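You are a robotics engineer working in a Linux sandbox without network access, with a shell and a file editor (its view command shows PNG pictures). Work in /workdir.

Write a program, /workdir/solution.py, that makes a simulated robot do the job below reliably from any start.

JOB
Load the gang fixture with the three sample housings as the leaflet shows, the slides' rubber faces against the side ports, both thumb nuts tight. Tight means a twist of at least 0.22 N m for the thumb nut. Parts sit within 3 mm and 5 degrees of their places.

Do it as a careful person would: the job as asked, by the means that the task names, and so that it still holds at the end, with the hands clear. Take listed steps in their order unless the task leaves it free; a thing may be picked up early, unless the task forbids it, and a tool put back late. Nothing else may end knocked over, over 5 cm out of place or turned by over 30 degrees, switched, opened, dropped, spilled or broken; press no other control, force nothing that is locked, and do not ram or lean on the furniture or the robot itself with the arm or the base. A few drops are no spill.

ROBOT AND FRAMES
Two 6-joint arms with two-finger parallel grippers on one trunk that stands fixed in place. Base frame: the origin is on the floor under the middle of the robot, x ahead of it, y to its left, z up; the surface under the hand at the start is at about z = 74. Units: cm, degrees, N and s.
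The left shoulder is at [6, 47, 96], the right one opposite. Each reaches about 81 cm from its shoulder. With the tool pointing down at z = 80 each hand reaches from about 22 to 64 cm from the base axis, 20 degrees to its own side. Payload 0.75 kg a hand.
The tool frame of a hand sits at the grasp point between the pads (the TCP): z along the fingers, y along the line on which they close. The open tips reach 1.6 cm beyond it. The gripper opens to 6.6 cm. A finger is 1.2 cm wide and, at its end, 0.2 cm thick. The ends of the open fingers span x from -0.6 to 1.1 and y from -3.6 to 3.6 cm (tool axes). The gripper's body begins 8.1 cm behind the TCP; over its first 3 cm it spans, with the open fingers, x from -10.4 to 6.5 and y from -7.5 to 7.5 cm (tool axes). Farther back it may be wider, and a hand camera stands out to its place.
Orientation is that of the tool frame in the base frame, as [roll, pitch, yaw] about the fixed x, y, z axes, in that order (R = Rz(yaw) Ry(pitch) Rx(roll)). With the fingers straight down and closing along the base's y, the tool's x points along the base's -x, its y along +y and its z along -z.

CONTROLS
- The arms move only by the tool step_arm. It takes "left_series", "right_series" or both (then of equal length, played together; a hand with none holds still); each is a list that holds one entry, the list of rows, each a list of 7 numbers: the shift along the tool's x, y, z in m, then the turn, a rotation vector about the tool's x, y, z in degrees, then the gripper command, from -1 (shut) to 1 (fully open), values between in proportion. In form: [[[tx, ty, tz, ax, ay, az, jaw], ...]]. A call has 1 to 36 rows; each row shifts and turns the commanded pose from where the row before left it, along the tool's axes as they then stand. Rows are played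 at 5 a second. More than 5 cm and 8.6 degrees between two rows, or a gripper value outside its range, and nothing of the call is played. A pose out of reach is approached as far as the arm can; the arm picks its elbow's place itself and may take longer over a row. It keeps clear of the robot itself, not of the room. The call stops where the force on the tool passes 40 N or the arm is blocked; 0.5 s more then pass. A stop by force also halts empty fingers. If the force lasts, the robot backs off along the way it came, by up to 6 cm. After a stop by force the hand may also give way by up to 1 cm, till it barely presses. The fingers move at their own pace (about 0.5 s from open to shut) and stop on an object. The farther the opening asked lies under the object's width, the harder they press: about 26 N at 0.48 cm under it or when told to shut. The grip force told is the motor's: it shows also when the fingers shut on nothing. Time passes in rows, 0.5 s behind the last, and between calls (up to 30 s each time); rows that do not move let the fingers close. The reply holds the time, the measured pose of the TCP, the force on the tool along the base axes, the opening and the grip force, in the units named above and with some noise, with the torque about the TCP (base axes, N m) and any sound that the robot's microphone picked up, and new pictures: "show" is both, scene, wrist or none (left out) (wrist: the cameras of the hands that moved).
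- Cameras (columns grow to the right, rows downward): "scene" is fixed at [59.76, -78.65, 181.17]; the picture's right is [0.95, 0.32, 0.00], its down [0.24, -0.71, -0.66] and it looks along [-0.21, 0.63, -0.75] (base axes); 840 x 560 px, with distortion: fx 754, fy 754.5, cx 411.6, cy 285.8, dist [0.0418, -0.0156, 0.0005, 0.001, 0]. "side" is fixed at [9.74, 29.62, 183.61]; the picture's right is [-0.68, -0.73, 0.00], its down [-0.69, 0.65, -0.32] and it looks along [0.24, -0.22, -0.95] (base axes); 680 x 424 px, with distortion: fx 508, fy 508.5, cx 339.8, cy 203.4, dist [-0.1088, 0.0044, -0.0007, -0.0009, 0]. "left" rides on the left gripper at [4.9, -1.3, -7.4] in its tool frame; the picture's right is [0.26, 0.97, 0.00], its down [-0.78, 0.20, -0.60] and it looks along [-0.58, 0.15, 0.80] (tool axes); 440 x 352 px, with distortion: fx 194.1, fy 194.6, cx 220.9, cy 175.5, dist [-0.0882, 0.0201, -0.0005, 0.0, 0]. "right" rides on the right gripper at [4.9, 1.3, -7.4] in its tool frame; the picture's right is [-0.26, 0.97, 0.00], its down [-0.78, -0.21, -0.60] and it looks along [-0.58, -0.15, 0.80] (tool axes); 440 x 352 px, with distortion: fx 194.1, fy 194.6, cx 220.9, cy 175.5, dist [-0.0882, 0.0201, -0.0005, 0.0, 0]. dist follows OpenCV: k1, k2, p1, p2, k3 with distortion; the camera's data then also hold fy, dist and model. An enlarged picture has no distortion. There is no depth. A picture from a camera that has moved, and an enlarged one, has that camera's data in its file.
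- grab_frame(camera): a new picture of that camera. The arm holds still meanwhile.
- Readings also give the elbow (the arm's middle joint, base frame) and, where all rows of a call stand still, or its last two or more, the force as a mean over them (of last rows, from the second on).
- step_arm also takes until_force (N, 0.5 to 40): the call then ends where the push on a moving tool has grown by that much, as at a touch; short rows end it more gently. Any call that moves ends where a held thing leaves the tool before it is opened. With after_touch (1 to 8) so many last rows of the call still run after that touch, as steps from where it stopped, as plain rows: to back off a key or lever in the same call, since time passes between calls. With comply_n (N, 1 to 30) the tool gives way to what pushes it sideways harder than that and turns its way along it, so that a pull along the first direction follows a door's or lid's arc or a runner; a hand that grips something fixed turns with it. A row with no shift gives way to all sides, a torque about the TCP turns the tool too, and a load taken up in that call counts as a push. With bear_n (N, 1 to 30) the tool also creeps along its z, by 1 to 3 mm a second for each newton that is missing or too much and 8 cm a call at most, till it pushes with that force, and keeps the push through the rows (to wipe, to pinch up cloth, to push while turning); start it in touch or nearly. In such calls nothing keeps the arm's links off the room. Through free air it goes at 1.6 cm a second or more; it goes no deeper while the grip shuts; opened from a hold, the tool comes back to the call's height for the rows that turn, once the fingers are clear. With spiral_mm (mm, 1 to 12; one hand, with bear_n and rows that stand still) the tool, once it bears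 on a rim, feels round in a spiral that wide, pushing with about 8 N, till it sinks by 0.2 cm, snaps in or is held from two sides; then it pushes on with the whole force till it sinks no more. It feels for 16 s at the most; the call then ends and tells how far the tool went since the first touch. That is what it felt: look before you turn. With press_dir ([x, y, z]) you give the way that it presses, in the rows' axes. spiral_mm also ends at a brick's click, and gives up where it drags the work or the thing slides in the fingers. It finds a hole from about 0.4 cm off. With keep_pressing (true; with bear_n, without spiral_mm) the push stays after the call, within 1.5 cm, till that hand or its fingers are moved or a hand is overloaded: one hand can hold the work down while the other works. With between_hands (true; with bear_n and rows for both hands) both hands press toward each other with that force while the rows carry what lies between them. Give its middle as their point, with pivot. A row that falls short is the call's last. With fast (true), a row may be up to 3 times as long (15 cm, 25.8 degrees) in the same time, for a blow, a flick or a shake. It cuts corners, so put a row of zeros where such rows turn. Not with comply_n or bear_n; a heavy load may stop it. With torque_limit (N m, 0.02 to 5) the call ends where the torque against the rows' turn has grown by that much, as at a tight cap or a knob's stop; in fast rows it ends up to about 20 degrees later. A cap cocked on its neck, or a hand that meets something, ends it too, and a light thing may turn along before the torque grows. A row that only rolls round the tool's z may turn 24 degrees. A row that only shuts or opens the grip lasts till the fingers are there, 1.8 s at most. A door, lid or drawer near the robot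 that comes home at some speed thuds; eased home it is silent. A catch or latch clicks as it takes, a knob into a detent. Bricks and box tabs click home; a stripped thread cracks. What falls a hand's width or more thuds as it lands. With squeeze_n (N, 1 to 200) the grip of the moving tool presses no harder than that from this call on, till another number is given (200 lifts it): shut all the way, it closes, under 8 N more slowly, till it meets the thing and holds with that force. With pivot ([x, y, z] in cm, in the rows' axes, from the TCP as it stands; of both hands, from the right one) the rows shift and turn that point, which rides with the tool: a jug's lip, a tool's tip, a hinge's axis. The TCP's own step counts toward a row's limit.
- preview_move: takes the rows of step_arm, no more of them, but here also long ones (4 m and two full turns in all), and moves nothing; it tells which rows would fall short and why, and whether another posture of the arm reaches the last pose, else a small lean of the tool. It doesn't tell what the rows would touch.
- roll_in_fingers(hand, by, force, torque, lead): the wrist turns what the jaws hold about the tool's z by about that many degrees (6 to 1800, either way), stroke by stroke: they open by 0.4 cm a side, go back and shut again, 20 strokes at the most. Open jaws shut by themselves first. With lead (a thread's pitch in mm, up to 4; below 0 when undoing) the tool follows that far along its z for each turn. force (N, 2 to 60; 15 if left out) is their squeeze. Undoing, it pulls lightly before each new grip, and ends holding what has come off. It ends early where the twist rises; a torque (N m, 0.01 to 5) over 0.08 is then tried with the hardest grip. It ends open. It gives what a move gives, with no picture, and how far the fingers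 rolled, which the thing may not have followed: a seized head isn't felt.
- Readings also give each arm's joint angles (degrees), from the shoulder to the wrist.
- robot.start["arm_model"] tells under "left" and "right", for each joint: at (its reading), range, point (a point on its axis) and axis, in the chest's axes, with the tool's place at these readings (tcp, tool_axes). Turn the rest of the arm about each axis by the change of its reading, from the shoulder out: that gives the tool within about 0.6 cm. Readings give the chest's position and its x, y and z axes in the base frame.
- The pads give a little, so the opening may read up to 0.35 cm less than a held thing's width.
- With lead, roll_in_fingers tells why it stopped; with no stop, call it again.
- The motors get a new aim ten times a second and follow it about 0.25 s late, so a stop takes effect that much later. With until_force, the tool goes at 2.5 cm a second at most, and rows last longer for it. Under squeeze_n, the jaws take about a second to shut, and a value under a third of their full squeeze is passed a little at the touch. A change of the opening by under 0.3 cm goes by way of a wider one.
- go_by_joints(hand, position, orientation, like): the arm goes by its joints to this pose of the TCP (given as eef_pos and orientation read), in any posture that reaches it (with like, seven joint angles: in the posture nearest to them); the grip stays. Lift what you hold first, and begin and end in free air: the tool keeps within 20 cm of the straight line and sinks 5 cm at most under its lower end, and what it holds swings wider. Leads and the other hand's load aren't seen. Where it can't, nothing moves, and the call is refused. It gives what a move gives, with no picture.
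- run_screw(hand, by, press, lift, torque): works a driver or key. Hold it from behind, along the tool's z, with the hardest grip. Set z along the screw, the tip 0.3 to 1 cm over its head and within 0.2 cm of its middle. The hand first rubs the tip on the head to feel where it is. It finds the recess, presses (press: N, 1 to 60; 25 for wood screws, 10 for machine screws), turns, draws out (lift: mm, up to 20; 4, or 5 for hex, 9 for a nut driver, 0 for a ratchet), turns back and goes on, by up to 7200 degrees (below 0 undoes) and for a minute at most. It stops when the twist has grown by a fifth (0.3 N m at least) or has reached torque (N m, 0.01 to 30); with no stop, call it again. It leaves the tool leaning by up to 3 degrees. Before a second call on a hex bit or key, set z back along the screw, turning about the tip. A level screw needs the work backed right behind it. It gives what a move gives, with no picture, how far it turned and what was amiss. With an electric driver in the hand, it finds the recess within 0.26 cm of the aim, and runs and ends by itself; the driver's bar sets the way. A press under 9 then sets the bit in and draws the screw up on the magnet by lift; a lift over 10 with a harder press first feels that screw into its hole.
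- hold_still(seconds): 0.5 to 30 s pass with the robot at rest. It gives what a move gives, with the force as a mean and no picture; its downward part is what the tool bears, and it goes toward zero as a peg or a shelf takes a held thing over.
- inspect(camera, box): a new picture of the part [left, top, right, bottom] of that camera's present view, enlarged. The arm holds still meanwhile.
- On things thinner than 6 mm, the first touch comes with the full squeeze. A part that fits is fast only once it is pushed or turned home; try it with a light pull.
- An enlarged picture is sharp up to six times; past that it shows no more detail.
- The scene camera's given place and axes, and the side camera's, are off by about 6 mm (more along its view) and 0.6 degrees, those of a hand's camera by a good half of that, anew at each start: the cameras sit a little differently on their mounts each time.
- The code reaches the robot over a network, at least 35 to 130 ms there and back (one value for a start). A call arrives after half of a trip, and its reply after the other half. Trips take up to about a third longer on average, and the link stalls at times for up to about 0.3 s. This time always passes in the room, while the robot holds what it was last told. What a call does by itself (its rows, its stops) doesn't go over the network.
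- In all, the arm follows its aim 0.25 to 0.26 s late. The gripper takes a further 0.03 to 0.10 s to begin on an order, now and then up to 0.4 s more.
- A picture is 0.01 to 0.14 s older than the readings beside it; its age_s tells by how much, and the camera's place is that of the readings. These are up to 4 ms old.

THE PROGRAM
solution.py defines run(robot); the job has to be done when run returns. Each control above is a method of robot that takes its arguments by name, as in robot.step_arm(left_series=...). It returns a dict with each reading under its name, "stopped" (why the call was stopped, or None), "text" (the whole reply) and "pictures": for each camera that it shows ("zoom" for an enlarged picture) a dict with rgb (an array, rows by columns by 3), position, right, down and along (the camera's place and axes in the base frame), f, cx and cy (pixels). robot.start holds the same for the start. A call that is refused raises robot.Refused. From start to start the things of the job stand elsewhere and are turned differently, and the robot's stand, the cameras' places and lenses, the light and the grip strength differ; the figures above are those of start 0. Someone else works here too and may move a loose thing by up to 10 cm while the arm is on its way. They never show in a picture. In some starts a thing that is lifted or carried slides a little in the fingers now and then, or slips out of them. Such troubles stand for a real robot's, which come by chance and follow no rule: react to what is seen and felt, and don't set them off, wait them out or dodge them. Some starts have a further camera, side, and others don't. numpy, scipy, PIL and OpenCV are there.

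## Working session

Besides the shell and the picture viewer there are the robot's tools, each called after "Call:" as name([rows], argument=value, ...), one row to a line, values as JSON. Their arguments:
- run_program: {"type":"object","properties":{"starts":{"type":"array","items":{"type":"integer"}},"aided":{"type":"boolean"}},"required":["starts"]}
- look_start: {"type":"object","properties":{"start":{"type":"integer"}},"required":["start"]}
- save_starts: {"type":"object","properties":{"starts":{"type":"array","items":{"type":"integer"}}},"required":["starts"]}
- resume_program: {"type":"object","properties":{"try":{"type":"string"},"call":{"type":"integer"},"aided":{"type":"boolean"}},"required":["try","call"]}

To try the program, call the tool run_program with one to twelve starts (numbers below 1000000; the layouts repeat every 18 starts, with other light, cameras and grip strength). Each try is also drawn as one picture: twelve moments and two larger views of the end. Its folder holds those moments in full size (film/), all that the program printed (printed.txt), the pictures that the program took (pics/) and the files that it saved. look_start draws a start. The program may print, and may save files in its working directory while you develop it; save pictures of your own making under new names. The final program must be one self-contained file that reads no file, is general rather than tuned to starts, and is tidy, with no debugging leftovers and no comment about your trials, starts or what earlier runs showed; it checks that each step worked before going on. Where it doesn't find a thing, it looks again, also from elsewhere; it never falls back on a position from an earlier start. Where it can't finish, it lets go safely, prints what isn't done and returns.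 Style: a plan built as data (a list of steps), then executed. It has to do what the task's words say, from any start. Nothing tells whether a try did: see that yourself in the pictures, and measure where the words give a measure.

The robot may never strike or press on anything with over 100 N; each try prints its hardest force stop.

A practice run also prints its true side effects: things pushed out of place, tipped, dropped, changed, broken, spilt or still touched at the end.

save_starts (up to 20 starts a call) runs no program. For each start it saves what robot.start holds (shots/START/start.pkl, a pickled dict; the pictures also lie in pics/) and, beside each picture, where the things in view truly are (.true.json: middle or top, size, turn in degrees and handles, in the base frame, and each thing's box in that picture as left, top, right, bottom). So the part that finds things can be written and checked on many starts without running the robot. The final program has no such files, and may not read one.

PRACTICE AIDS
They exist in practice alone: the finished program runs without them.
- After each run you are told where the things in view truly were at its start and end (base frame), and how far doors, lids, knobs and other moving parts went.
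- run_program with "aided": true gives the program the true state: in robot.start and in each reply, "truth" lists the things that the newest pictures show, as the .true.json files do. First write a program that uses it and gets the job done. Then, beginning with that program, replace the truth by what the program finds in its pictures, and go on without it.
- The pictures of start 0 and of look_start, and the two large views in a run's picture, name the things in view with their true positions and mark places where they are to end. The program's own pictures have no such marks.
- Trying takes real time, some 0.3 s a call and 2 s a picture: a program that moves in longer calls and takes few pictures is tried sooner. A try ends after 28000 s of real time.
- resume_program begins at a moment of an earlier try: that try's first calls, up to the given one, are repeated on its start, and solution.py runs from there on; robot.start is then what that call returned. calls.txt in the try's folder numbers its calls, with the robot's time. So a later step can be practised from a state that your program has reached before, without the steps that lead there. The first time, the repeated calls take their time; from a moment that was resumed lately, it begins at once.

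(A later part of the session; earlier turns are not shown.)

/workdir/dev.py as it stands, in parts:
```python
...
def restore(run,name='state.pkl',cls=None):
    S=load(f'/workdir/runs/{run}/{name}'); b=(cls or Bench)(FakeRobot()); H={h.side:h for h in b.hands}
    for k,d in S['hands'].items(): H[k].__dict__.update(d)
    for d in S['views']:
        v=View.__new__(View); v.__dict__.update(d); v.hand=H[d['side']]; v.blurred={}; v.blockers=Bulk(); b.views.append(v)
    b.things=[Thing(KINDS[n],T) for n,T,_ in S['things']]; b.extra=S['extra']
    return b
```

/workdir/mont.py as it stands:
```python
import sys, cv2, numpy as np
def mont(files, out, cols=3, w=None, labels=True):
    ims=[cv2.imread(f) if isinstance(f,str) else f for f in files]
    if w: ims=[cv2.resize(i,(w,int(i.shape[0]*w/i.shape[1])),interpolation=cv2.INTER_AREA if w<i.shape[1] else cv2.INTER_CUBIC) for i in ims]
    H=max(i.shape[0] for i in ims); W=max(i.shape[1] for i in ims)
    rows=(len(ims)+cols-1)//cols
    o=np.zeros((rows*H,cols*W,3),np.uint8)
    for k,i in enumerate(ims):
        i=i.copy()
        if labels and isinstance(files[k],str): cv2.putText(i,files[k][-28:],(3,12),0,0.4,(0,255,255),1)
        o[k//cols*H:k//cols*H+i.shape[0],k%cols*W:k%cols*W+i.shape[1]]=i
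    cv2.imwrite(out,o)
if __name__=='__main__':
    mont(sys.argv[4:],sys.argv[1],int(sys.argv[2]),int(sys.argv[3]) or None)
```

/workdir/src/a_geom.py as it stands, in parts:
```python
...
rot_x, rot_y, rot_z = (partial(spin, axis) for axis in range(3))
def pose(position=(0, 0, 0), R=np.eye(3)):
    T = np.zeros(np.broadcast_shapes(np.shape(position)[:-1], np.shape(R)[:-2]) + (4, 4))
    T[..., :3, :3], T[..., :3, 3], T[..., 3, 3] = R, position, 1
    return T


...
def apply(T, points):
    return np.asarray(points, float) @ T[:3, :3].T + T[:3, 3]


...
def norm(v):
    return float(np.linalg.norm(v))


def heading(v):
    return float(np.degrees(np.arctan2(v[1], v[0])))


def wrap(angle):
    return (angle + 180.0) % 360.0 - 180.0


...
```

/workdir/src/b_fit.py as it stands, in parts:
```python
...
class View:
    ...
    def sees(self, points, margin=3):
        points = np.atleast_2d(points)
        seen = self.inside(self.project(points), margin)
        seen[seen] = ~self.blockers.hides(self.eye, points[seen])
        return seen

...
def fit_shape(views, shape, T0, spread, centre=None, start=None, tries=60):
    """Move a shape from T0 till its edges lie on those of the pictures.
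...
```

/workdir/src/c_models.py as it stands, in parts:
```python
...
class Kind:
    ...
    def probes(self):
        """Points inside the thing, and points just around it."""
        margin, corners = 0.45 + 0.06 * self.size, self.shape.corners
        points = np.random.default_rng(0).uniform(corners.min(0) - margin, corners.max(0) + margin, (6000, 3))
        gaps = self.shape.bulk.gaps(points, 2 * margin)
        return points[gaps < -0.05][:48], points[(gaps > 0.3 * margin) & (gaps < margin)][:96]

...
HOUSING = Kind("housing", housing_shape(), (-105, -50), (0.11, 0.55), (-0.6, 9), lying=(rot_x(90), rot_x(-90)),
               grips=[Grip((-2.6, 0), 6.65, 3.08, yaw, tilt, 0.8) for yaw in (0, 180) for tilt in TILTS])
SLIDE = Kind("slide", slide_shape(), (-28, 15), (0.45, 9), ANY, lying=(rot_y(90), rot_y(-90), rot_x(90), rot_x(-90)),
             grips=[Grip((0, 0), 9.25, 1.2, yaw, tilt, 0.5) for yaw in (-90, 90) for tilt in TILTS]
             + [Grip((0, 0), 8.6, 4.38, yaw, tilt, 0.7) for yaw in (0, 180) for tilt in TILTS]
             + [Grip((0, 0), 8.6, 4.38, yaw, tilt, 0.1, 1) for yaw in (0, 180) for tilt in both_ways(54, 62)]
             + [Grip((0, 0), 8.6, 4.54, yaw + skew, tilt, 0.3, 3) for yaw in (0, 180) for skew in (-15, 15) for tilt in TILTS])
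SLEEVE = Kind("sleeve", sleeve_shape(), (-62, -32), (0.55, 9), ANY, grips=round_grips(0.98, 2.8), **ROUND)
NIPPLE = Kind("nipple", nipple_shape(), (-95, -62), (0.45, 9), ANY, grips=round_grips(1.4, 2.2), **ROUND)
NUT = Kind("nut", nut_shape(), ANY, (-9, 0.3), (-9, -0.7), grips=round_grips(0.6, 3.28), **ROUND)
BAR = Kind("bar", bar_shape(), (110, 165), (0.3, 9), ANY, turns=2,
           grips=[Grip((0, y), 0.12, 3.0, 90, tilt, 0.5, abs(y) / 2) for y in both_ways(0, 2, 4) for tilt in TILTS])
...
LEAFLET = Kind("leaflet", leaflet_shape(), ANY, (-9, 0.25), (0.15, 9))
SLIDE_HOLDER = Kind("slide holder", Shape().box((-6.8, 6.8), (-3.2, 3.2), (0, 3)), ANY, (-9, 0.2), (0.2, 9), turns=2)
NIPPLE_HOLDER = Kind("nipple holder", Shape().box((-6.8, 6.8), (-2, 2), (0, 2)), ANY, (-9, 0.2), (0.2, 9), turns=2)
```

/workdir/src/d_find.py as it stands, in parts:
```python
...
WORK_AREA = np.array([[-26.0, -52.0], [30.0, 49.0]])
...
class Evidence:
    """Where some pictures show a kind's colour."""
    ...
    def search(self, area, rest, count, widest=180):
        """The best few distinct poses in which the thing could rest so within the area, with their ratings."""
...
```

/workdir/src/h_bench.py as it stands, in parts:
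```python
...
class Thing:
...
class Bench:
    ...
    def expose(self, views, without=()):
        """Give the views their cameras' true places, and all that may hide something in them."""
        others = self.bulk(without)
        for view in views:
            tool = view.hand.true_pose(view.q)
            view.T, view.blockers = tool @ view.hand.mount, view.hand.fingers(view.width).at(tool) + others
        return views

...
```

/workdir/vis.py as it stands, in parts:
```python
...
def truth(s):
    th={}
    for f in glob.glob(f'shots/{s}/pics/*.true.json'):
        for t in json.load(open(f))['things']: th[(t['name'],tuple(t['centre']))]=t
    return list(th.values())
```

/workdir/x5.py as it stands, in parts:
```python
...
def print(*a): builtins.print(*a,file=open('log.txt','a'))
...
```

Call:
run_program(starts=[1,4,6,9,13,17], aided=true)

```text
start 1: the program ran to its end; ended at 126 s after 52 calls; force stops 0; side effects: none; picture: runs/016_start1/film.png
truly, at the start (base frame, cm): sample housing middle [67.3, 25.6, 79.2], turned -16.0 degrees; blanking slide middle [50.9, -24.2, 79.9], turned -95.0 degrees; sealing sleeve middle [52.3, -43.2, 74.9], turned 135.0 degrees; test nipple middle [36.7, -5.9, 75.8], turned -167.0 degrees; sample housing middle [60.9, 36.8, 79.2], turned -13.0 degrees; blanking slide middle [55.7, -24.6, 79.9], turned -95.0 degrees; sealing sleeve middle [68.7, -41.8, 74.9], turned 145.0 degrees; test nipple middle [44.9, -36.7, 75.8], turned 54.0 degrees; sample housing middle [57.0, 46.8, 79.2], turned 174.0 degrees; blanking slide middle [60.5, -25.0, 79.9], turned -95.0 degrees; sealing sleeve middle [37.2, -20.3, 74.9], turned -130.0 degrees; test nipple middle [60.8, -19.0, 75.1], turned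 9.0 degrees; clamp bar middle [42.0, 0.4, 74.6], turned -88.0 degrees; thumb nut middle [41.3, 28.0, 74.9], turned -116.0 degrees; thumb nut middle [46.1, 35.9, 74.9], turned -27.0 degrees; slide holder middle [55.7, -24.6, 75.5], turned -95.0 degrees
truly, at the end (base frame, cm): sample housing middle [67.3, 25.6, 79.2], turned -16.0 degrees; blanking slide middle [50.9, -24.2, 79.9], turned -95.0 degrees; sealing sleeve middle [52.3, -43.2, 74.9], turned 135.0 degrees; test nipple middle [36.7, -5.9, 75.8], turned -167.0 degrees; sample housing middle [60.9, 36.8, 79.2], turned -13.0 degrees; blanking slide middle [55.7, -24.6, 79.9], turned -95.0 degrees; sealing sleeve middle [68.7, -41.8, 74.9], turned 145.0 degrees; test nipple middle [44.9, -36.7, 75.8], turned 54.0 degrees; sample housing middle [57.0, 46.8, 79.2], turned 174.0 degrees; blanking slide middle [60.5, -25.0, 79.9], turned -95.0 degrees; sealing sleeve middle [37.2, -20.3, 74.9], turned -130.0 degrees; test nipple middle [60.8, -19.0, 75.1], turned 9.0 degrees; clamp bar middle [42.0, 0.4, 74.6], turned -88.0 degrees; thumb nut middle [41.3, 28.0, 74.9], turned -116.0 degrees; thumb nut middle [46.1, 35.9, 74.9], turned -27.0 degrees; bush pack middle [55.5, -51.0, 75.0], turned -84.0 degrees
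truly, parts that move: brown mailer left inner wall turns from 90 (shut) to 0 (open) degrees: 0 at the start, 0 to 0 on the way, 0 at the end

start 4: the program ran to its end; ended at 128 s after 51 calls; force stops 0; side effects: none; picture: runs/016_start4/film.png
truly, at the start (base frame, cm): sample housing middle [50.1, 30.3, 79.2], turned 172.0 degrees; blanking slide middle [38.9, -18.4, 79.9], turned -83.0 degrees; sealing sleeve middle [60.7, -30.3, 74.9], turned 43.0 degrees; test nipple middle [50.5, -25.8, 76.6], turned 45.0 degrees; sample housing middle [49.4, 38.8, 79.2], turned 177.0 degrees; blanking slide middle [43.6, -17.8, 79.9], turned -83.0 degrees; sealing sleeve middle [59.1, -14.6, 74.9], turned -105.0 degrees; test nipple middle [35.8, -24.7, 75.8], turned -82.0 degrees; sample housing middle [40.7, 49.2, 79.2], turned -163.0 degrees; blanking slide middle [48.4, -17.2, 79.9], turned -83.0 degrees; sealing sleeve middle [27.7, 2.6, 74.9], turned 7.0 degrees; test nipple middle [34.4, -29.2, 75.8], turned 1.0 degrees; clamp bar middle [32.6, 9.3, 74.6], turned 90.0 degrees; thumb nut middle [29.3, 31.6, 74.9], turned -124.0 degrees; thumb nut middle [28.1, 42.1, 74.9], turned -7.0 degrees; slide holder middle [43.7, -17.8, 75.5], turned -83.0 degrees
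truly, at the end (base frame, cm): sample housing middle [50.1, 30.3, 79.2], turned 172.0 degrees; blanking slide middle [38.9, -18.4, 79.9], turned -83.0 degrees; sealing sleeve middle [60.7, -30.3, 74.9], turned 43.0 degrees; test nipple middle [50.5, -25.8, 76.6], turned 45.0 degrees; sample housing middle [49.4, 38.8, 79.2], turned 177.0 degrees; blanking slide middle [43.6, -17.8, 79.9], turned -83.0 degrees; sealing sleeve middle [59.1, -14.6, 74.9], turned -105.0 degrees; test nipple middle [35.8, -24.7, 75.8], turned -82.0 degrees; sample housing middle [40.7, 49.2, 79.2], turned -163.0 degrees; blanking slide middle [48.4, -17.2, 79.9], turned -83.0 degrees; sealing sleeve middle [27.7, 2.6, 74.9], turned 7.0 degrees; test nipple middle [34.4, -29.2, 75.8], turned 1.0 degrees; clamp bar middle [32.6, 9.3, 74.6], turned 90.0 degrees; thumb nut middle [29.3, 31.6, 74.9], turned -124.0 degrees; thumb nut middle [28.1, 42.1, 74.9], turned -7.0 degrees; slide holder middle [43.7, -17.8, 75.5], turned -83.0 degrees
truly, parts that move: brown mailer left inner wall turns from 90 (shut) to 0 (open) degrees: 0 at the start, 0 to 0 on the way, 0 at the end

start 6: the program ran to its end; ended at 131 s after 51 calls; force stops 0; side effects: none; picture: runs/016_start6/film.png
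truly, at the start (base frame, cm): sample housing middle [52.9, 45.2, 79.2], turned 170.0 degrees; blanking slide middle [37.2, -4.6, 79.9], turned -81.0 degrees; sealing sleeve middle [41.1, -17.3, 74.9], turned -74.0 degrees; test nipple middle [30.7, 0.3, 75.8], turned 149.0 degrees; sample housing middle [50.3, 55.4, 79.2], turned 174.0 degrees; blanking slide middle [41.9, -3.9, 79.9], turned -81.0 degrees; sealing sleeve middle [61.2, -18.3, 74.9], turned 91.0 degrees; test nipple middle [61.2, -8.6, 75.8], turned -55.0 degrees; sample housing middle [38.7, 65.3, 79.2], turned -18.0 degrees; blanking slide middle [46.7, -3.1, 79.9], turned -81.0 degrees; sealing sleeve middle [37.0, -22.6, 74.9], turned -33.0 degrees; test nipple middle [62.5, 5.5, 75.8], turned 88.0 degrees; clamp bar middle [24.6, 2.3, 74.6], turned -85.0 degrees; thumb nut middle [27.0, 29.5, 74.9], turned -127.0 degrees; thumb nut middle [36.1, 47.1, 74.9], turned 180.0 degrees; slide holder middle [42.0, -3.8, 75.5], turned -81.0 degrees
truly, at the end (base frame, cm): sample housing middle [52.9, 45.2, 79.2], turned 170.0 degrees; blanking slide middle [37.2, -4.6, 79.9], turned -81.0 degrees; sealing sleeve middle [41.1, -17.3, 74.9], turned -74.0 degrees; test nipple middle [30.7, 0.3, 75.8], turned 149.0 degrees; sample housing middle [50.3, 55.4, 79.2], turned 174.0 degrees; blanking slide middle [41.9, -3.9, 79.9], turned -81.0 degrees; sealing sleeve middle [61.2, -18.3, 74.9], turned 91.0 degrees; test nipple middle [61.2, -8.6, 75.8], turned -55.0 degrees; sample housing middle [38.7, 65.3, 79.2], turned -18.0 degrees; blanking slide middle [46.7, -3.1, 79.9], turned -81.0 degrees; sealing sleeve middle [37.0, -22.6, 74.9], turned -33.0 degrees; test nipple middle [62.5, 5.5, 75.8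], turned 88.0 degrees; clamp bar middle [24.6, 2.3, 74.6], turned -85.0 degrees; thumb nut middle [27.0, 29.5, 74.9], turned -127.0 degrees; thumb nut middle [36.1, 47.1, 74.9], turned 180.0 degrees; slide holder middle [42.0, -3.8, 75.5], turned -81.0 degrees
truly, parts that move: brown mailer left back ear turns from 90 (shut) to 0 (open) degrees: 0 at the start, 0 to 0 on the way, 0 at the end

start 9: the program ran to its end; ended at 132 s after 52 calls; force stops 0; side effects: none; picture: runs/016_start9/film.png
truly, at the start (base frame, cm): sample housing middle [55.2, 33.8, 79.2], turned -177.0 degrees; blanking slide middle [40.6, -13.5, 79.9], turned -90.0 degrees; sealing sleeve middle [60.0, 3.0, 74.9], turned 29.0 degrees; test nipple middle [39.4, -32.2, 75.8], turned 167.0 degrees; sample housing middle [47.8, 47.9, 79.2], turned 171.0 degrees; blanking slide middle [45.4, -13.4, 79.9], turned -90.0 degrees; sealing sleeve middle [33.0, -19.2, 74.9], turned -169.0 degrees; test nipple middle [62.1, -26.2, 75.8], turned 58.0 degrees; sample housing middle [43.5, 57.3, 79.2], turned -6.0 degrees; blanking slide middle [50.2, -13.4, 79.9], turned -90.0 degrees; sealing sleeve middle [57.0, -11.8, 74.9], turned 171.0 degrees; test nipple middle [60.1, 7.9, 75.1], turned 113.0 degrees; clamp bar middle [30.5, 6.2, 74.6], turned -82.0 degrees; thumb nut middle [33.7, 32.1, 74.9], turned -80.0 degrees; thumb nut middle [33.1, 38.5, 74.9], turned -178.0 degrees; slide holder middle [45.5, -13.4, 75.5], turned -90.0 degrees
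truly, at the end (base frame, cm): sample housing middle [55.2, 33.8, 79.2], turned -177.0 degrees; blanking slide middle [40.6, -13.5, 79.9], turned -90.0 degrees; sealing sleeve middle [60.0, 3.0, 74.9], turned 29.0 degrees; test nipple middle [39.4, -32.2, 75.8], turned 167.0 degrees; sample housing middle [47.8, 47.9, 79.2], turned 171.0 degrees; blanking slide middle [45.4, -13.4, 79.9], turned -90.0 degrees; sealing sleeve middle [33.0, -19.2, 74.9], turned -169.0 degrees; test nipple middle [62.1, -26.2, 75.8], turned 58.0 degrees; sample housing middle [43.5, 57.3, 79.2], turned -6.0 degrees; blanking slide middle [50.2, -13.4, 79.9], turned -90.0 degrees; sealing sleeve middle [57.0, -11.8, 74.9], turned 171.0 degrees; test nipple middle [60.1, 7.9, 75.1], turned 113.0 degrees; clamp bar middle [30.5, 6.2, 74.6], turned -82.0 degrees; thumb nut middle [33.7, 32.1, 74.9], turned -80.0 degrees; thumb nut middle [33.1, 38.5, 74.9], turned -178.0 degrees; slide holder middle [45.5, -13.4, 75.5], turned -90.0 degrees
truly, parts that move: brown mailer left wall top turns from 90 (shut) to 0 (open) degrees: 0 at the start, 0 to 0 on the way, 0 at the end

start 13: the program ran to its end; ended at 139 s after 51 calls; force stops 0; side effects: none; picture: runs/016_start13/film.png
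truly, at the start (base frame, cm): sample housing middle [48.1, 32.8, 79.2], turned 141.0 degrees; blanking slide middle [40.4, -11.8, 79.9], turned -92.0 degrees; sealing sleeve middle [28.3, -8.0, 74.9], turned 74.0 degrees; test nipple middle [59.2, -20.7, 75.8], turned -180.0 degrees; sample housing middle [54.4, 47.8, 79.2], turned -170.0 degrees; blanking slide middle [45.2, -12.0, 79.9], turned -92.0 degrees; sealing sleeve middle [30.1, -17.2, 74.9], turned -120.0 degrees; test nipple middle [61.5, 5.7, 75.8], turned 97.0 degrees; sample housing middle [46.0, 57.2, 79.2], turned -170.0 degrees; blanking slide middle [50.0, -12.2, 79.9], turned -92.0 degrees; sealing sleeve middle [59.4, -10.5, 74.9], turned 107.0 degrees; test nipple middle [62.4, 1.0, 75.8], turned 105.0 degrees; clamp bar middle [29.8, 13.5, 74.6], turned -99.0 degrees; thumb nut middle [34.1, 34.5, 74.9], turned 154.0 degrees; thumb nut middle [28.3, 45.7, 74.9], turned -12.0 degrees; slide holder middle [45.3, -12.0, 75.5], turned -92.0 degrees
truly, at the end (base frame, cm): sample housing middle [48.1, 32.8, 79.2], turned 141.0 degrees; blanking slide middle [40.4, -11.8, 79.9], turned -92.0 degrees; sealing sleeve middle [28.3, -8.0, 74.9], turned 74.0 degrees; test nipple middle [59.2, -20.7, 75.8], turned -180.0 degrees; sample housing middle [54.4, 47.8, 79.2], turned -170.0 degrees; blanking slide middle [45.2, -12.0, 79.9], turned -92.0 degrees; sealing sleeve middle [30.1, -17.2, 74.9], turned -120.0 degrees; test nipple middle [61.5, 5.7, 75.8], turned 97.0 degrees; sample housing middle [46.0, 57.2, 79.2], turned -170.0 degrees; blanking slide middle [50.0, -12.2, 79.9], turned -92.0 degrees; sealing sleeve middle [59.4, -10.5, 74.9], turned 107.0 degrees; test nipple middle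 [62.4, 1.0, 75.8], turned 105.0 degrees; clamp bar middle [29.8, 13.5, 74.6], turned -99.0 degrees; thumb nut middle [34.1, 34.5, 74.9], turned 154.0 degrees; thumb nut middle [28.3, 45.7, 74.9], turned -12.0 degrees; slide holder middle [45.3, -12.0, 75.5], turned -92.0 degrees
truly, parts that move: brown mailer left wall top turns from 90 (shut) to 0 (open) degrees: 0 at the start, 0 to 0 on the way, 0 at the end

start 17: the program ran to its end; ended at 122 s after 51 calls; force stops 0; side effects: none; picture: runs/016_start17/film.png
truly, at the start (base frame, cm): sample housing middle [44.2, 31.0, 79.2], turned -175.0 degrees; blanking slide middle [39.7, -19.6, 79.9], turned -82.0 degrees; sealing sleeve middle [35.0, -33.1, 74.9], turned -160.0 degrees; test nipple middle [29.3, -20.8, 75.9], turned -58.0 degrees; sample housing middle [48.3, 38.8, 79.2], turned 177.0 degrees; blanking slide middle [44.5, -18.9, 79.9], turned -82.0 degrees; sealing sleeve middle [60.9, -20.8, 74.9], turned 102.0 degrees; test nipple middle [52.2, -9.4, 75.8], turned 62.0 degrees; sample housing middle [55.1, 49.1, 79.2], turned 155.0 degrees; blanking slide middle [49.2, -18.2, 79.9], turned -82.0 degrees; sealing sleeve middle [61.1, -26.5, 74.9], turned 84.0 degrees; test nipple middle [32.1, -19.9, 75.1], turned 105.0 degrees; clamp bar middle [23.4, 7.4, 74.6], turned -80.0 degrees; thumb nut middle [28.1, 32.4, 74.9], turned 77.0 degrees; thumb nut middle [31.3, 40.5, 74.9], turned 0.0 degrees; slide holder middle [44.5, -18.9, 75.5], turned -82.0 degrees
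truly, at the end (base frame, cm): sample housing middle [44.2, 31.0, 79.2], turned -175.0 degrees; blanking slide middle [39.7, -19.6, 79.9], turned -82.0 degrees; sealing sleeve middle [35.0, -33.1, 74.9], turned -160.0 degrees; test nipple middle [29.3, -20.8, 75.9], turned -58.0 degrees; sample housing middle [48.3, 38.8, 79.2], turned 177.0 degrees; blanking slide middle [44.5, -18.9, 79.9], turned -82.0 degrees; sealing sleeve middle [60.9, -20.8, 74.9], turned 102.0 degrees; test nipple middle [52.2, -9.4, 75.8], turned 62.0 degrees; sample housing middle [55.1, 49.1, 79.2], turned 155.0 degrees; blanking slide middle [49.2, -18.2, 79.9], turned -82.0 degrees; sealing sleeve middle [61.1, -26.5, 74.9], turned 84.0 degrees; test nipple middle [32.1, -19.9, 75.1], turned 105.0 degrees; clamp bar middle [23.4, 7.4, 74.6], turned -80.0 degrees; thumb nut middle [28.1, 32.4, 74.9], turned 77.0 degrees; thumb nut middle [31.3, 40.5, 74.9], turned 0.0 degrees; slide holder middle [44.5, -18.9, 75.5], turned -82.0 degrees
```

```bash
cd /workdir; for s in 1 4 6 9 13 17; do echo $s $(grep view runs/016_start$s/log.txt | awk '{print $(NF-1)}'); grep '^\[' runs/016_start$s/log.txt; done
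```

```text
1 0.64 0.69 0.59 0.69 0.69 0.68 0.71 0.75 0.67 0.78 0.76 0.74 0.73 0.8
[-0.06 -0.47  0.64  1.05  0.68  0.66 -6.58  6.69 -0.41  0.08  0.21 -0.08 -0.02  0.12  0.11 -0.25 -0.22  0.02] 8.89 46.4
[-0.04 -0.71  0.75  0.47 -0.58 -0.93 -0.31  0.23  0.32 -0.04  0.44 -0.06  0.    0.08 -0.07  0.31  0.08 -0.02] 9.98 111.1
4 0.73 0.69 0.75 0.82 0.71 0.77 0.77 0.65 0.63 0.67 0.73 0.68 0.7 0.6
[ 0.02  0.15  0.08 -0.45  0.64  0.29  3.34  2.2  -0.12 -0.16  0.07  0.03  0.1   0.01 -0.04 -0.32  0.06  0.01] 8.08 48.0
[-0.13  0.49 -0.74  1.07  0.37 -2.37 -0.53 -0.51  0.16  0.23  0.29 -0.18  0.02  0.15 -0.07  0.15 -0.17 -0.06] 10.31 116.0
6 0.72 0.61 0.72 0.7 0.73 0.69 0.7 0.74 0.66 0.69 0.64 0.65 0.74 0.72
[  0.11   0.06  -0.12  -0.84   3.57   1.17   4.28 -12.85  -0.29  -0.14   0.05   0.15  -0.07   0.18   0.34  -0.15   0.21   0.03] 8.21 53.7
[ 0.69 -0.1   0.44 -5.51 -1.8   0.28 -1.7   0.16  0.18 -0.15  0.02  0.99 -0.02  0.04 -0.05  0.38  0.13  0.01] 10.18 116.3
9 0.68 0.7 0.69 0.77 0.77 0.7 0.62 0.75 0.67 0.66 0.73 0.73 0.72 0.77
[ 0.36 -0.12 -0.07 -3.13  1.4  -4.02  3.4  -2.55 -0.2  -0.3   0.17  0.52 -0.01 -0.05 -0.08 -0.29 -0.09 -0.1 ] 9.31 53.1
[-0.09  0.5  -0.47  0.86  2.8   2.59  0.39 -0.6   0.08 -0.04 -0.15 -0.13  0.07  0.01 -0.05  0.52  0.03  0.07] 10.59 118.7
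13 0.66 0.64 0.73 0.73 0.75 0.7 0.76 0.73 0.63 0.63 0.76 0.77 0.74 0.73
[-0.13 -0.32  0.53  0.78  0.05  3.67  3.3  -2.93  0.04  0.1   0.21 -0.19  0.03 -0.06 -0.08 -0.27 -0.1   0.09] 9.31 52.2
[ 0.19  0.22 -0.19 -1.73 -1.33 -0.96 -0.82  0.06 -0.02 -0.09  0.17  0.27  0.06  0.05 -0.05  0.31 -0.11 -0.02] 10.37 126.4
17 0.66 0.65 0.71 0.71 0.58 0.57 0.7 0.72 0.74 0.63 0.76 0.74 0.73 0.76
[ 0.55 -0.12 -0.5  -3.86 -1.72  0.27  7.1   2.26 -0.07  0.01  0.25  0.8   0.05  0.07 -0.03 -0.37  0.12  0.01] 8.6 45.3
[-0.15  0.13 -0.11  0.97 -0.68  0.48  0.54 -0.4   0.06  0.02  0.1  -0.22 -0.01  0.04 -0.09  0.26 -0.12  0.01] 10.25 109.5
```

```bash
cd /workdir
cat >> dev.py <<'E'
FIX={**{s:(47,11) for s in(0,2,8,9,13,15,16)},**{s:(57,1) for s in(1,3,7,11,14)},5:(52,6),10:(52,6),4:(47,6),6:(47,21),12:(42,6),17:(42,6)}
NAMES={'sample housing':(HOUSING,180),'blanking slide':(SLIDE,90),'clamp bar':(BAR,90),'sealing sleeve':(SLEEVE,0),'test nipple':(NIPPLE,0),'thumb nut':(NUT,0)}
def true_things(s):
    from vis import truth
    out=[]; F=np.r_[FIX[s%18],74]
    for t in truth(s%18):
        if t['name'] in NAMES:
            k,y=NAMES[t['name']]; T=pose(np.r_[t['centre'][:2],t['foot_top_z'][0]]-F,rot_z(t['yaw']+y))
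            if t.get('tilt',0)>45: T=pose(np.r_[t['centre'][:2],74]-F,rot_z(t['yaw']+90))@k.rests[1]
            out.append(Thing(k,T))
    return out
E
cat > t20.py <<'E'
from dev import *
import sys
for s in map(int,sys.argv[1:]):
    b=restore(f'016_start{s}'); TT=true_things(s); print('start',s)
    for k,n in ((HOUSING,3),(SLIDE,3),(BAR,1),(LEAFLET,1),(SLIDE_HOLDER,1),(NIPPLE_HOLDER,1),(SLEEVE,3),(NIPPLE,3),(NUT,2)):
        t=time.time(); V=b.expose(b.views); mid=apply(k.rests[0],k.shape.middle)[2]; E=Evidence(k,V,mid); t1=time.time()-t
        area=[[12,-25],[36,25]] if k is LEAFLET else WORK_AREA
        R=E.search(area,k.rests[0],n+2,30 if k is LEAFLET else 180); t2=time.time()-t; line=[]
        for i,(r,T) in enumerate(R):
            c=apply(T,k.shape.middle); vs=sorted([v for v in V if v.sees(apply(T,k.probes[0])).mean()>.5],key=lambda v:norm(v.eye-c))[:4]
            if not vs: line.append(f'{r:.2f}/-'); continue
            fits=[fit_shape(vs,k.shape,T@W,[.4,.4,.3,1,1,5]) for W in ((pose(),pose(R=rot_z(180))) if k in(HOUSING,SLIDE) else (pose(),))]
            f=max(fits,key=lambda f:f.share); c=apply(f.T,k.shape.middle)
            tr=[x for x in TT if x.kind is k]
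            if tr:
                x=min(tr,key=lambda x:norm(x.middle-c)); d=c-x.middle
                line.append(f'{r:.2f}/'+'|'.join(f'{g.share:.2f}' for g in fits)+(f' {np.round(d*10).astype(int)}'+(f' {wrap(heading(f.T[:3,0])-heading(x.T[:3,0])):.0f}°' if len(k.symmetries)<3 else '') if norm(d)<2 else f' X{np.round(c[:2])}'))
            else: line.append(f'{r:.2f}/{f.share:.2f} {np.round(f.T[:3,3],1)} {heading(f.T[:3,0]):.0f}°')
            if i<n: b.things.append(Thing(k,f.T))
        print(' ',k.name,f'({t1:.1f} {t2:.1f} {time.time()-t:.1f})','  '.join(line))
E
python t20.py 1 9 & python t20.py 4 17 > tmp/o2; wait; cat tmp/o2
```

```text
start 1
  housing (1.1 5.7 7.4) 0.84/0.63|0.42 [-1  0 -2] 0°  0.79/0.28|0.29 X[ 7. 30.]  0.78/0.24|0.25 [  0 -19  -2] -164°  0.73/0.19|0.20 X[11. 38.]  0.73/0.18|0.19 X[17. 25.]
  slide (0.9 2.2 3.2) 0.49/0.42|0.43 [12  1 -4] -145°  0.50/0.67|0.78 [ 0  0 -4] 1°  0.46/0.42|0.40 [-3 13 -3] 37°  0.42/0.41|0.40 X[  1. -26.]  0.43/0.49|0.48 X[ -4. -26.]
  bar (1.2 2.4 2.8) 0.95/0.75 [-1 11 -3] 180°  0.69/0.51 X[-14. -16.]
  leaflet (0.9 2.6 2.9) 0.53/0.44 [ 21.7 -12.4  -0.3] 27°  0.54/0.54 [14.3 -3.8 -0.2] -4°  0.51/0.46 [ 20.3 -14.1  -0.4] 25°
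  slide holder (1.1 13.4 13.6) 0.70/0.25 [ 29.6 -35.3   0. ] -60°  0.67/0.30 [ -1.6 -37.5  -0.5] -92°  0.64/0.14 [  4.1 -41.    0.1] 22°
  nipple holder (1.1 13.9 14.1) 0.69/0.09 [  7.  -39.8  -0.1] 47°  0.67/0.10 [-26.2 -30.6  -0.1] -125°  0.71/0.85 [  2.  -33.   -0.2] 180°
  sleeve (1.1 2.1 2.4) 0.89/0.73 [ 0  1 -1]  0.82/0.72 [ 0 -1 -2]  0.67/0.73 [-1  0 -1]
  nipple (1.1 2.0 2.3) 0.83/0.68 [ 0  0 -3]  0.61/0.79 [ 0  0 -1]  0.63/0.38 [-2  4  6]
  nut (1.1 2.2 2.5) 0.75/0.88 [ 0  0 -2]  0.70/0.77 [ 1  0 -2]  0.59/0.38 X[ -1. -22.]  0.57/0.40 X[ -5. -22.]
start 9
  housing (0.7 4.5 5.7) 0.89/0.70|0.43 [-1  0 -1] -0°  0.76/0.37|0.74 [-1  0  0] -0°  0.72/0.31|0.38 X[-10.  48.]  0.69/0.30|0.24 X[ 7. 40.]  0.72/0.21|0.22 X[14. 25.]
  slide (0.8 1.6 2.5) 0.62/0.78|0.80 [ 0  0 -3] 0°  0.55/0.82|0.81 [ 0  1 -3] 1°  0.49/0.69|0.73 [ 1 -1 -3] -0°  0.34/0.48|0.46 X[ -7. -29.]  0.48/0.52|0.54 [ 0 10 -3] -1°
  bar (1.0 2.0 2.2) 0.93/0.94 [-1  0 -2] 180°
  leaflet (0.8 2.0 2.2) 0.58/0.38 [20.6  0.  -0.2] -35°  0.56/0.75 [20.3 -8.5  0.2] -3°  0.62/0.43 [ 28.8 -10.   -0.3] 22°
  slide holder (0.8 9.3 9.6) 0.69/0.42 [  1.9 -32.2  -0.3] -174°  0.64/0.29 [-26.4 -27.4  -0.4] -89°  0.63/0.15 [  1.5 -37.4  -0.1] -113°
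  nipple holder (1.1 9.9 10.1) 0.70/0.29 [-27.4 -21.6  -0.2] 90°  0.68/0.43 [-27.4 -28.2  -0.1] -90°  0.64/0.29 [25.7  9.3 -0.1] 39°
  sleeve (0.9 1.7 1.9) 0.96/0.80 [ 0  0 -3]  0.91/0.79 [ 0  0 -2]  0.86/0.77 [ 0 -1 -2]
  nipple (1.1 1.9 2.2) 0.81/0.71 [ 0  0 -2]  0.75/0.78 [-1  0 -1]  0.59/0.44 [-5  1  4]
  nut (1.0 2.0 2.2) 0.74/0.91 [ 0  1 -1]  0.77/0.82 [ 0  1 -1]  0.72/0.28 X[ -1. -20.]  0.69/0.36 X[  3. -21.]
start 4
  housing (1.0 5.3 6.7) 0.79/0.40|0.70 [-1  1 -2] -0°  0.79/0.33|0.28 X[-11.  46.]  0.78/0.38|0.39 X[ 1. 31.]  0.80/0.37|0.38 [-16  -8  -1] -4°  0.74/0.39|0.34 X[-2. 29.]
  slide (1.0 2.1 3.0) 0.67/0.64|0.67 [ 0  0 -2] -0°  0.57/0.62|0.61 [ 0 -1 -3] 1°  0.57/0.29|0.37 [ 8  3 -8] 23°  0.48/0.32|0.34 [  6 -13  -6] 135°  0.43/0.27|0.29 X[  4. -27.]
  bar (1.0 2.3 2.7) 0.95/0.96 [ 0  1 -2] 0°  0.13/0.28 X[ -0. -52.]  0.11/0.26 X[22. -1.]
  leaflet (0.9 2.6 2.8) 0.63/0.43 [26.7 21.9  0.2] 3°  0.60/0.33 [25.2 14.6  0. ] 16°  0.60/0.51 [17.7 22.  -0.1] -13°
  slide holder (1.1 14.9 15.2) 0.73/0.32 [30.8 -5.8  0.2] 178°  0.73/0.34 [21.5 22.3 -0.1] 20°  0.71/0.37 [23.9 27.5 -0.3] 79°
  nipple holder (1.1 15.6 15.9) 0.76/0.37 [19.7 34.6 -0.1] 41°  0.76/0.16 [23.5 31.6 -0.1] 98°  0.72/0.71 [ -1.4 -32.1  -0.2] 2°
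  sleeve (1.1 2.1 2.3) 0.94/0.72 [ 0  1 -2]  0.93/0.64 [ 0  1 -3]  0.86/0.66 [-1  0 -1]
  nipple (1.1 1.9 2.2) 0.83/0.71 [ 0  0 -4]  0.87/0.74 [ 0  0 -2]  0.86/0.74 [ 0  0 -3]
  nut (1.2 2.2 2.5) 0.78/0.92 [ 0  0 -2]  0.75/0.95 [ 0  0 -3]  0.71/0.33 X[ -4. -20.]  0.62/0.35 X[  1. -20.]
start 17
  housing (0.8 4.0 5.4) 0.87/0.65|0.42 [0 2 2] 0°  0.83/0.61|0.40 [1 1 1] 0°  0.78/0.38|0.35 X[ 0. 29.]  0.76/0.28|0.28 X[ 9. 49.]  0.77/0.38|0.38 X[ 6. 29.]
  slide (0.8 1.6 2.2) 0.60/0.67|0.67 [ 0  0 -1] 1°  0.47/0.70|0.72 [ 0  1 -1] 1°  0.47/0.46|0.47 [ 5  4 -8] 20°  0.42/0.34|0.31 [ 11 -10  -7] 16°
  bar (0.8 1.6 1.8) 0.92/0.83 [-1 -2 -3] -1°
  leaflet (0.9 2.4 2.6) 0.61/0.29 [26.3  0.2  0.1] 26°  0.60/0.59 [17.6 -2.7 -0.2] 9°  0.57/0.37 [25.2 -0.9 -0.4] -25°
  slide holder (0.9 11.5 11.8) 0.69/0.38 [  1.7 -33.8  -0.2] 0°  0.65/0.14 [-11.4 -33.5  -0. ] 44°  0.61/0.28 [22.5 12.   0.2] 47°
  nipple holder (1.0 11.2 11.3) 0.68/0.29 [20.5 12.7  0. ] 64°  0.69/0.12 [-11.1 -32.4   0. ] 49°  0.69/0.49 [18.   4.8 -0.2] 95°
  sleeve (1.1 2.0 2.3) 0.84/0.74 [ 0  0 -1]  0.82/0.73 [ 1 -1  0]  0.47/0.70 [ 0 -1 -1]
  nipple (1.0 1.6 1.8) 0.85/0.79 [-1  0 -3]  0.46/0.47 [3 8 8]  0.49/0.73 [ 0 -1  0]
  nut (1.1 2.0 2.3) 0.84/0.07 X[-28.  -5.]  0.82/0.12 X[-27.  -9.]  0.72/0.82 [-1  1 -3]  0.68/0.34 X[  7. -20.]
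```

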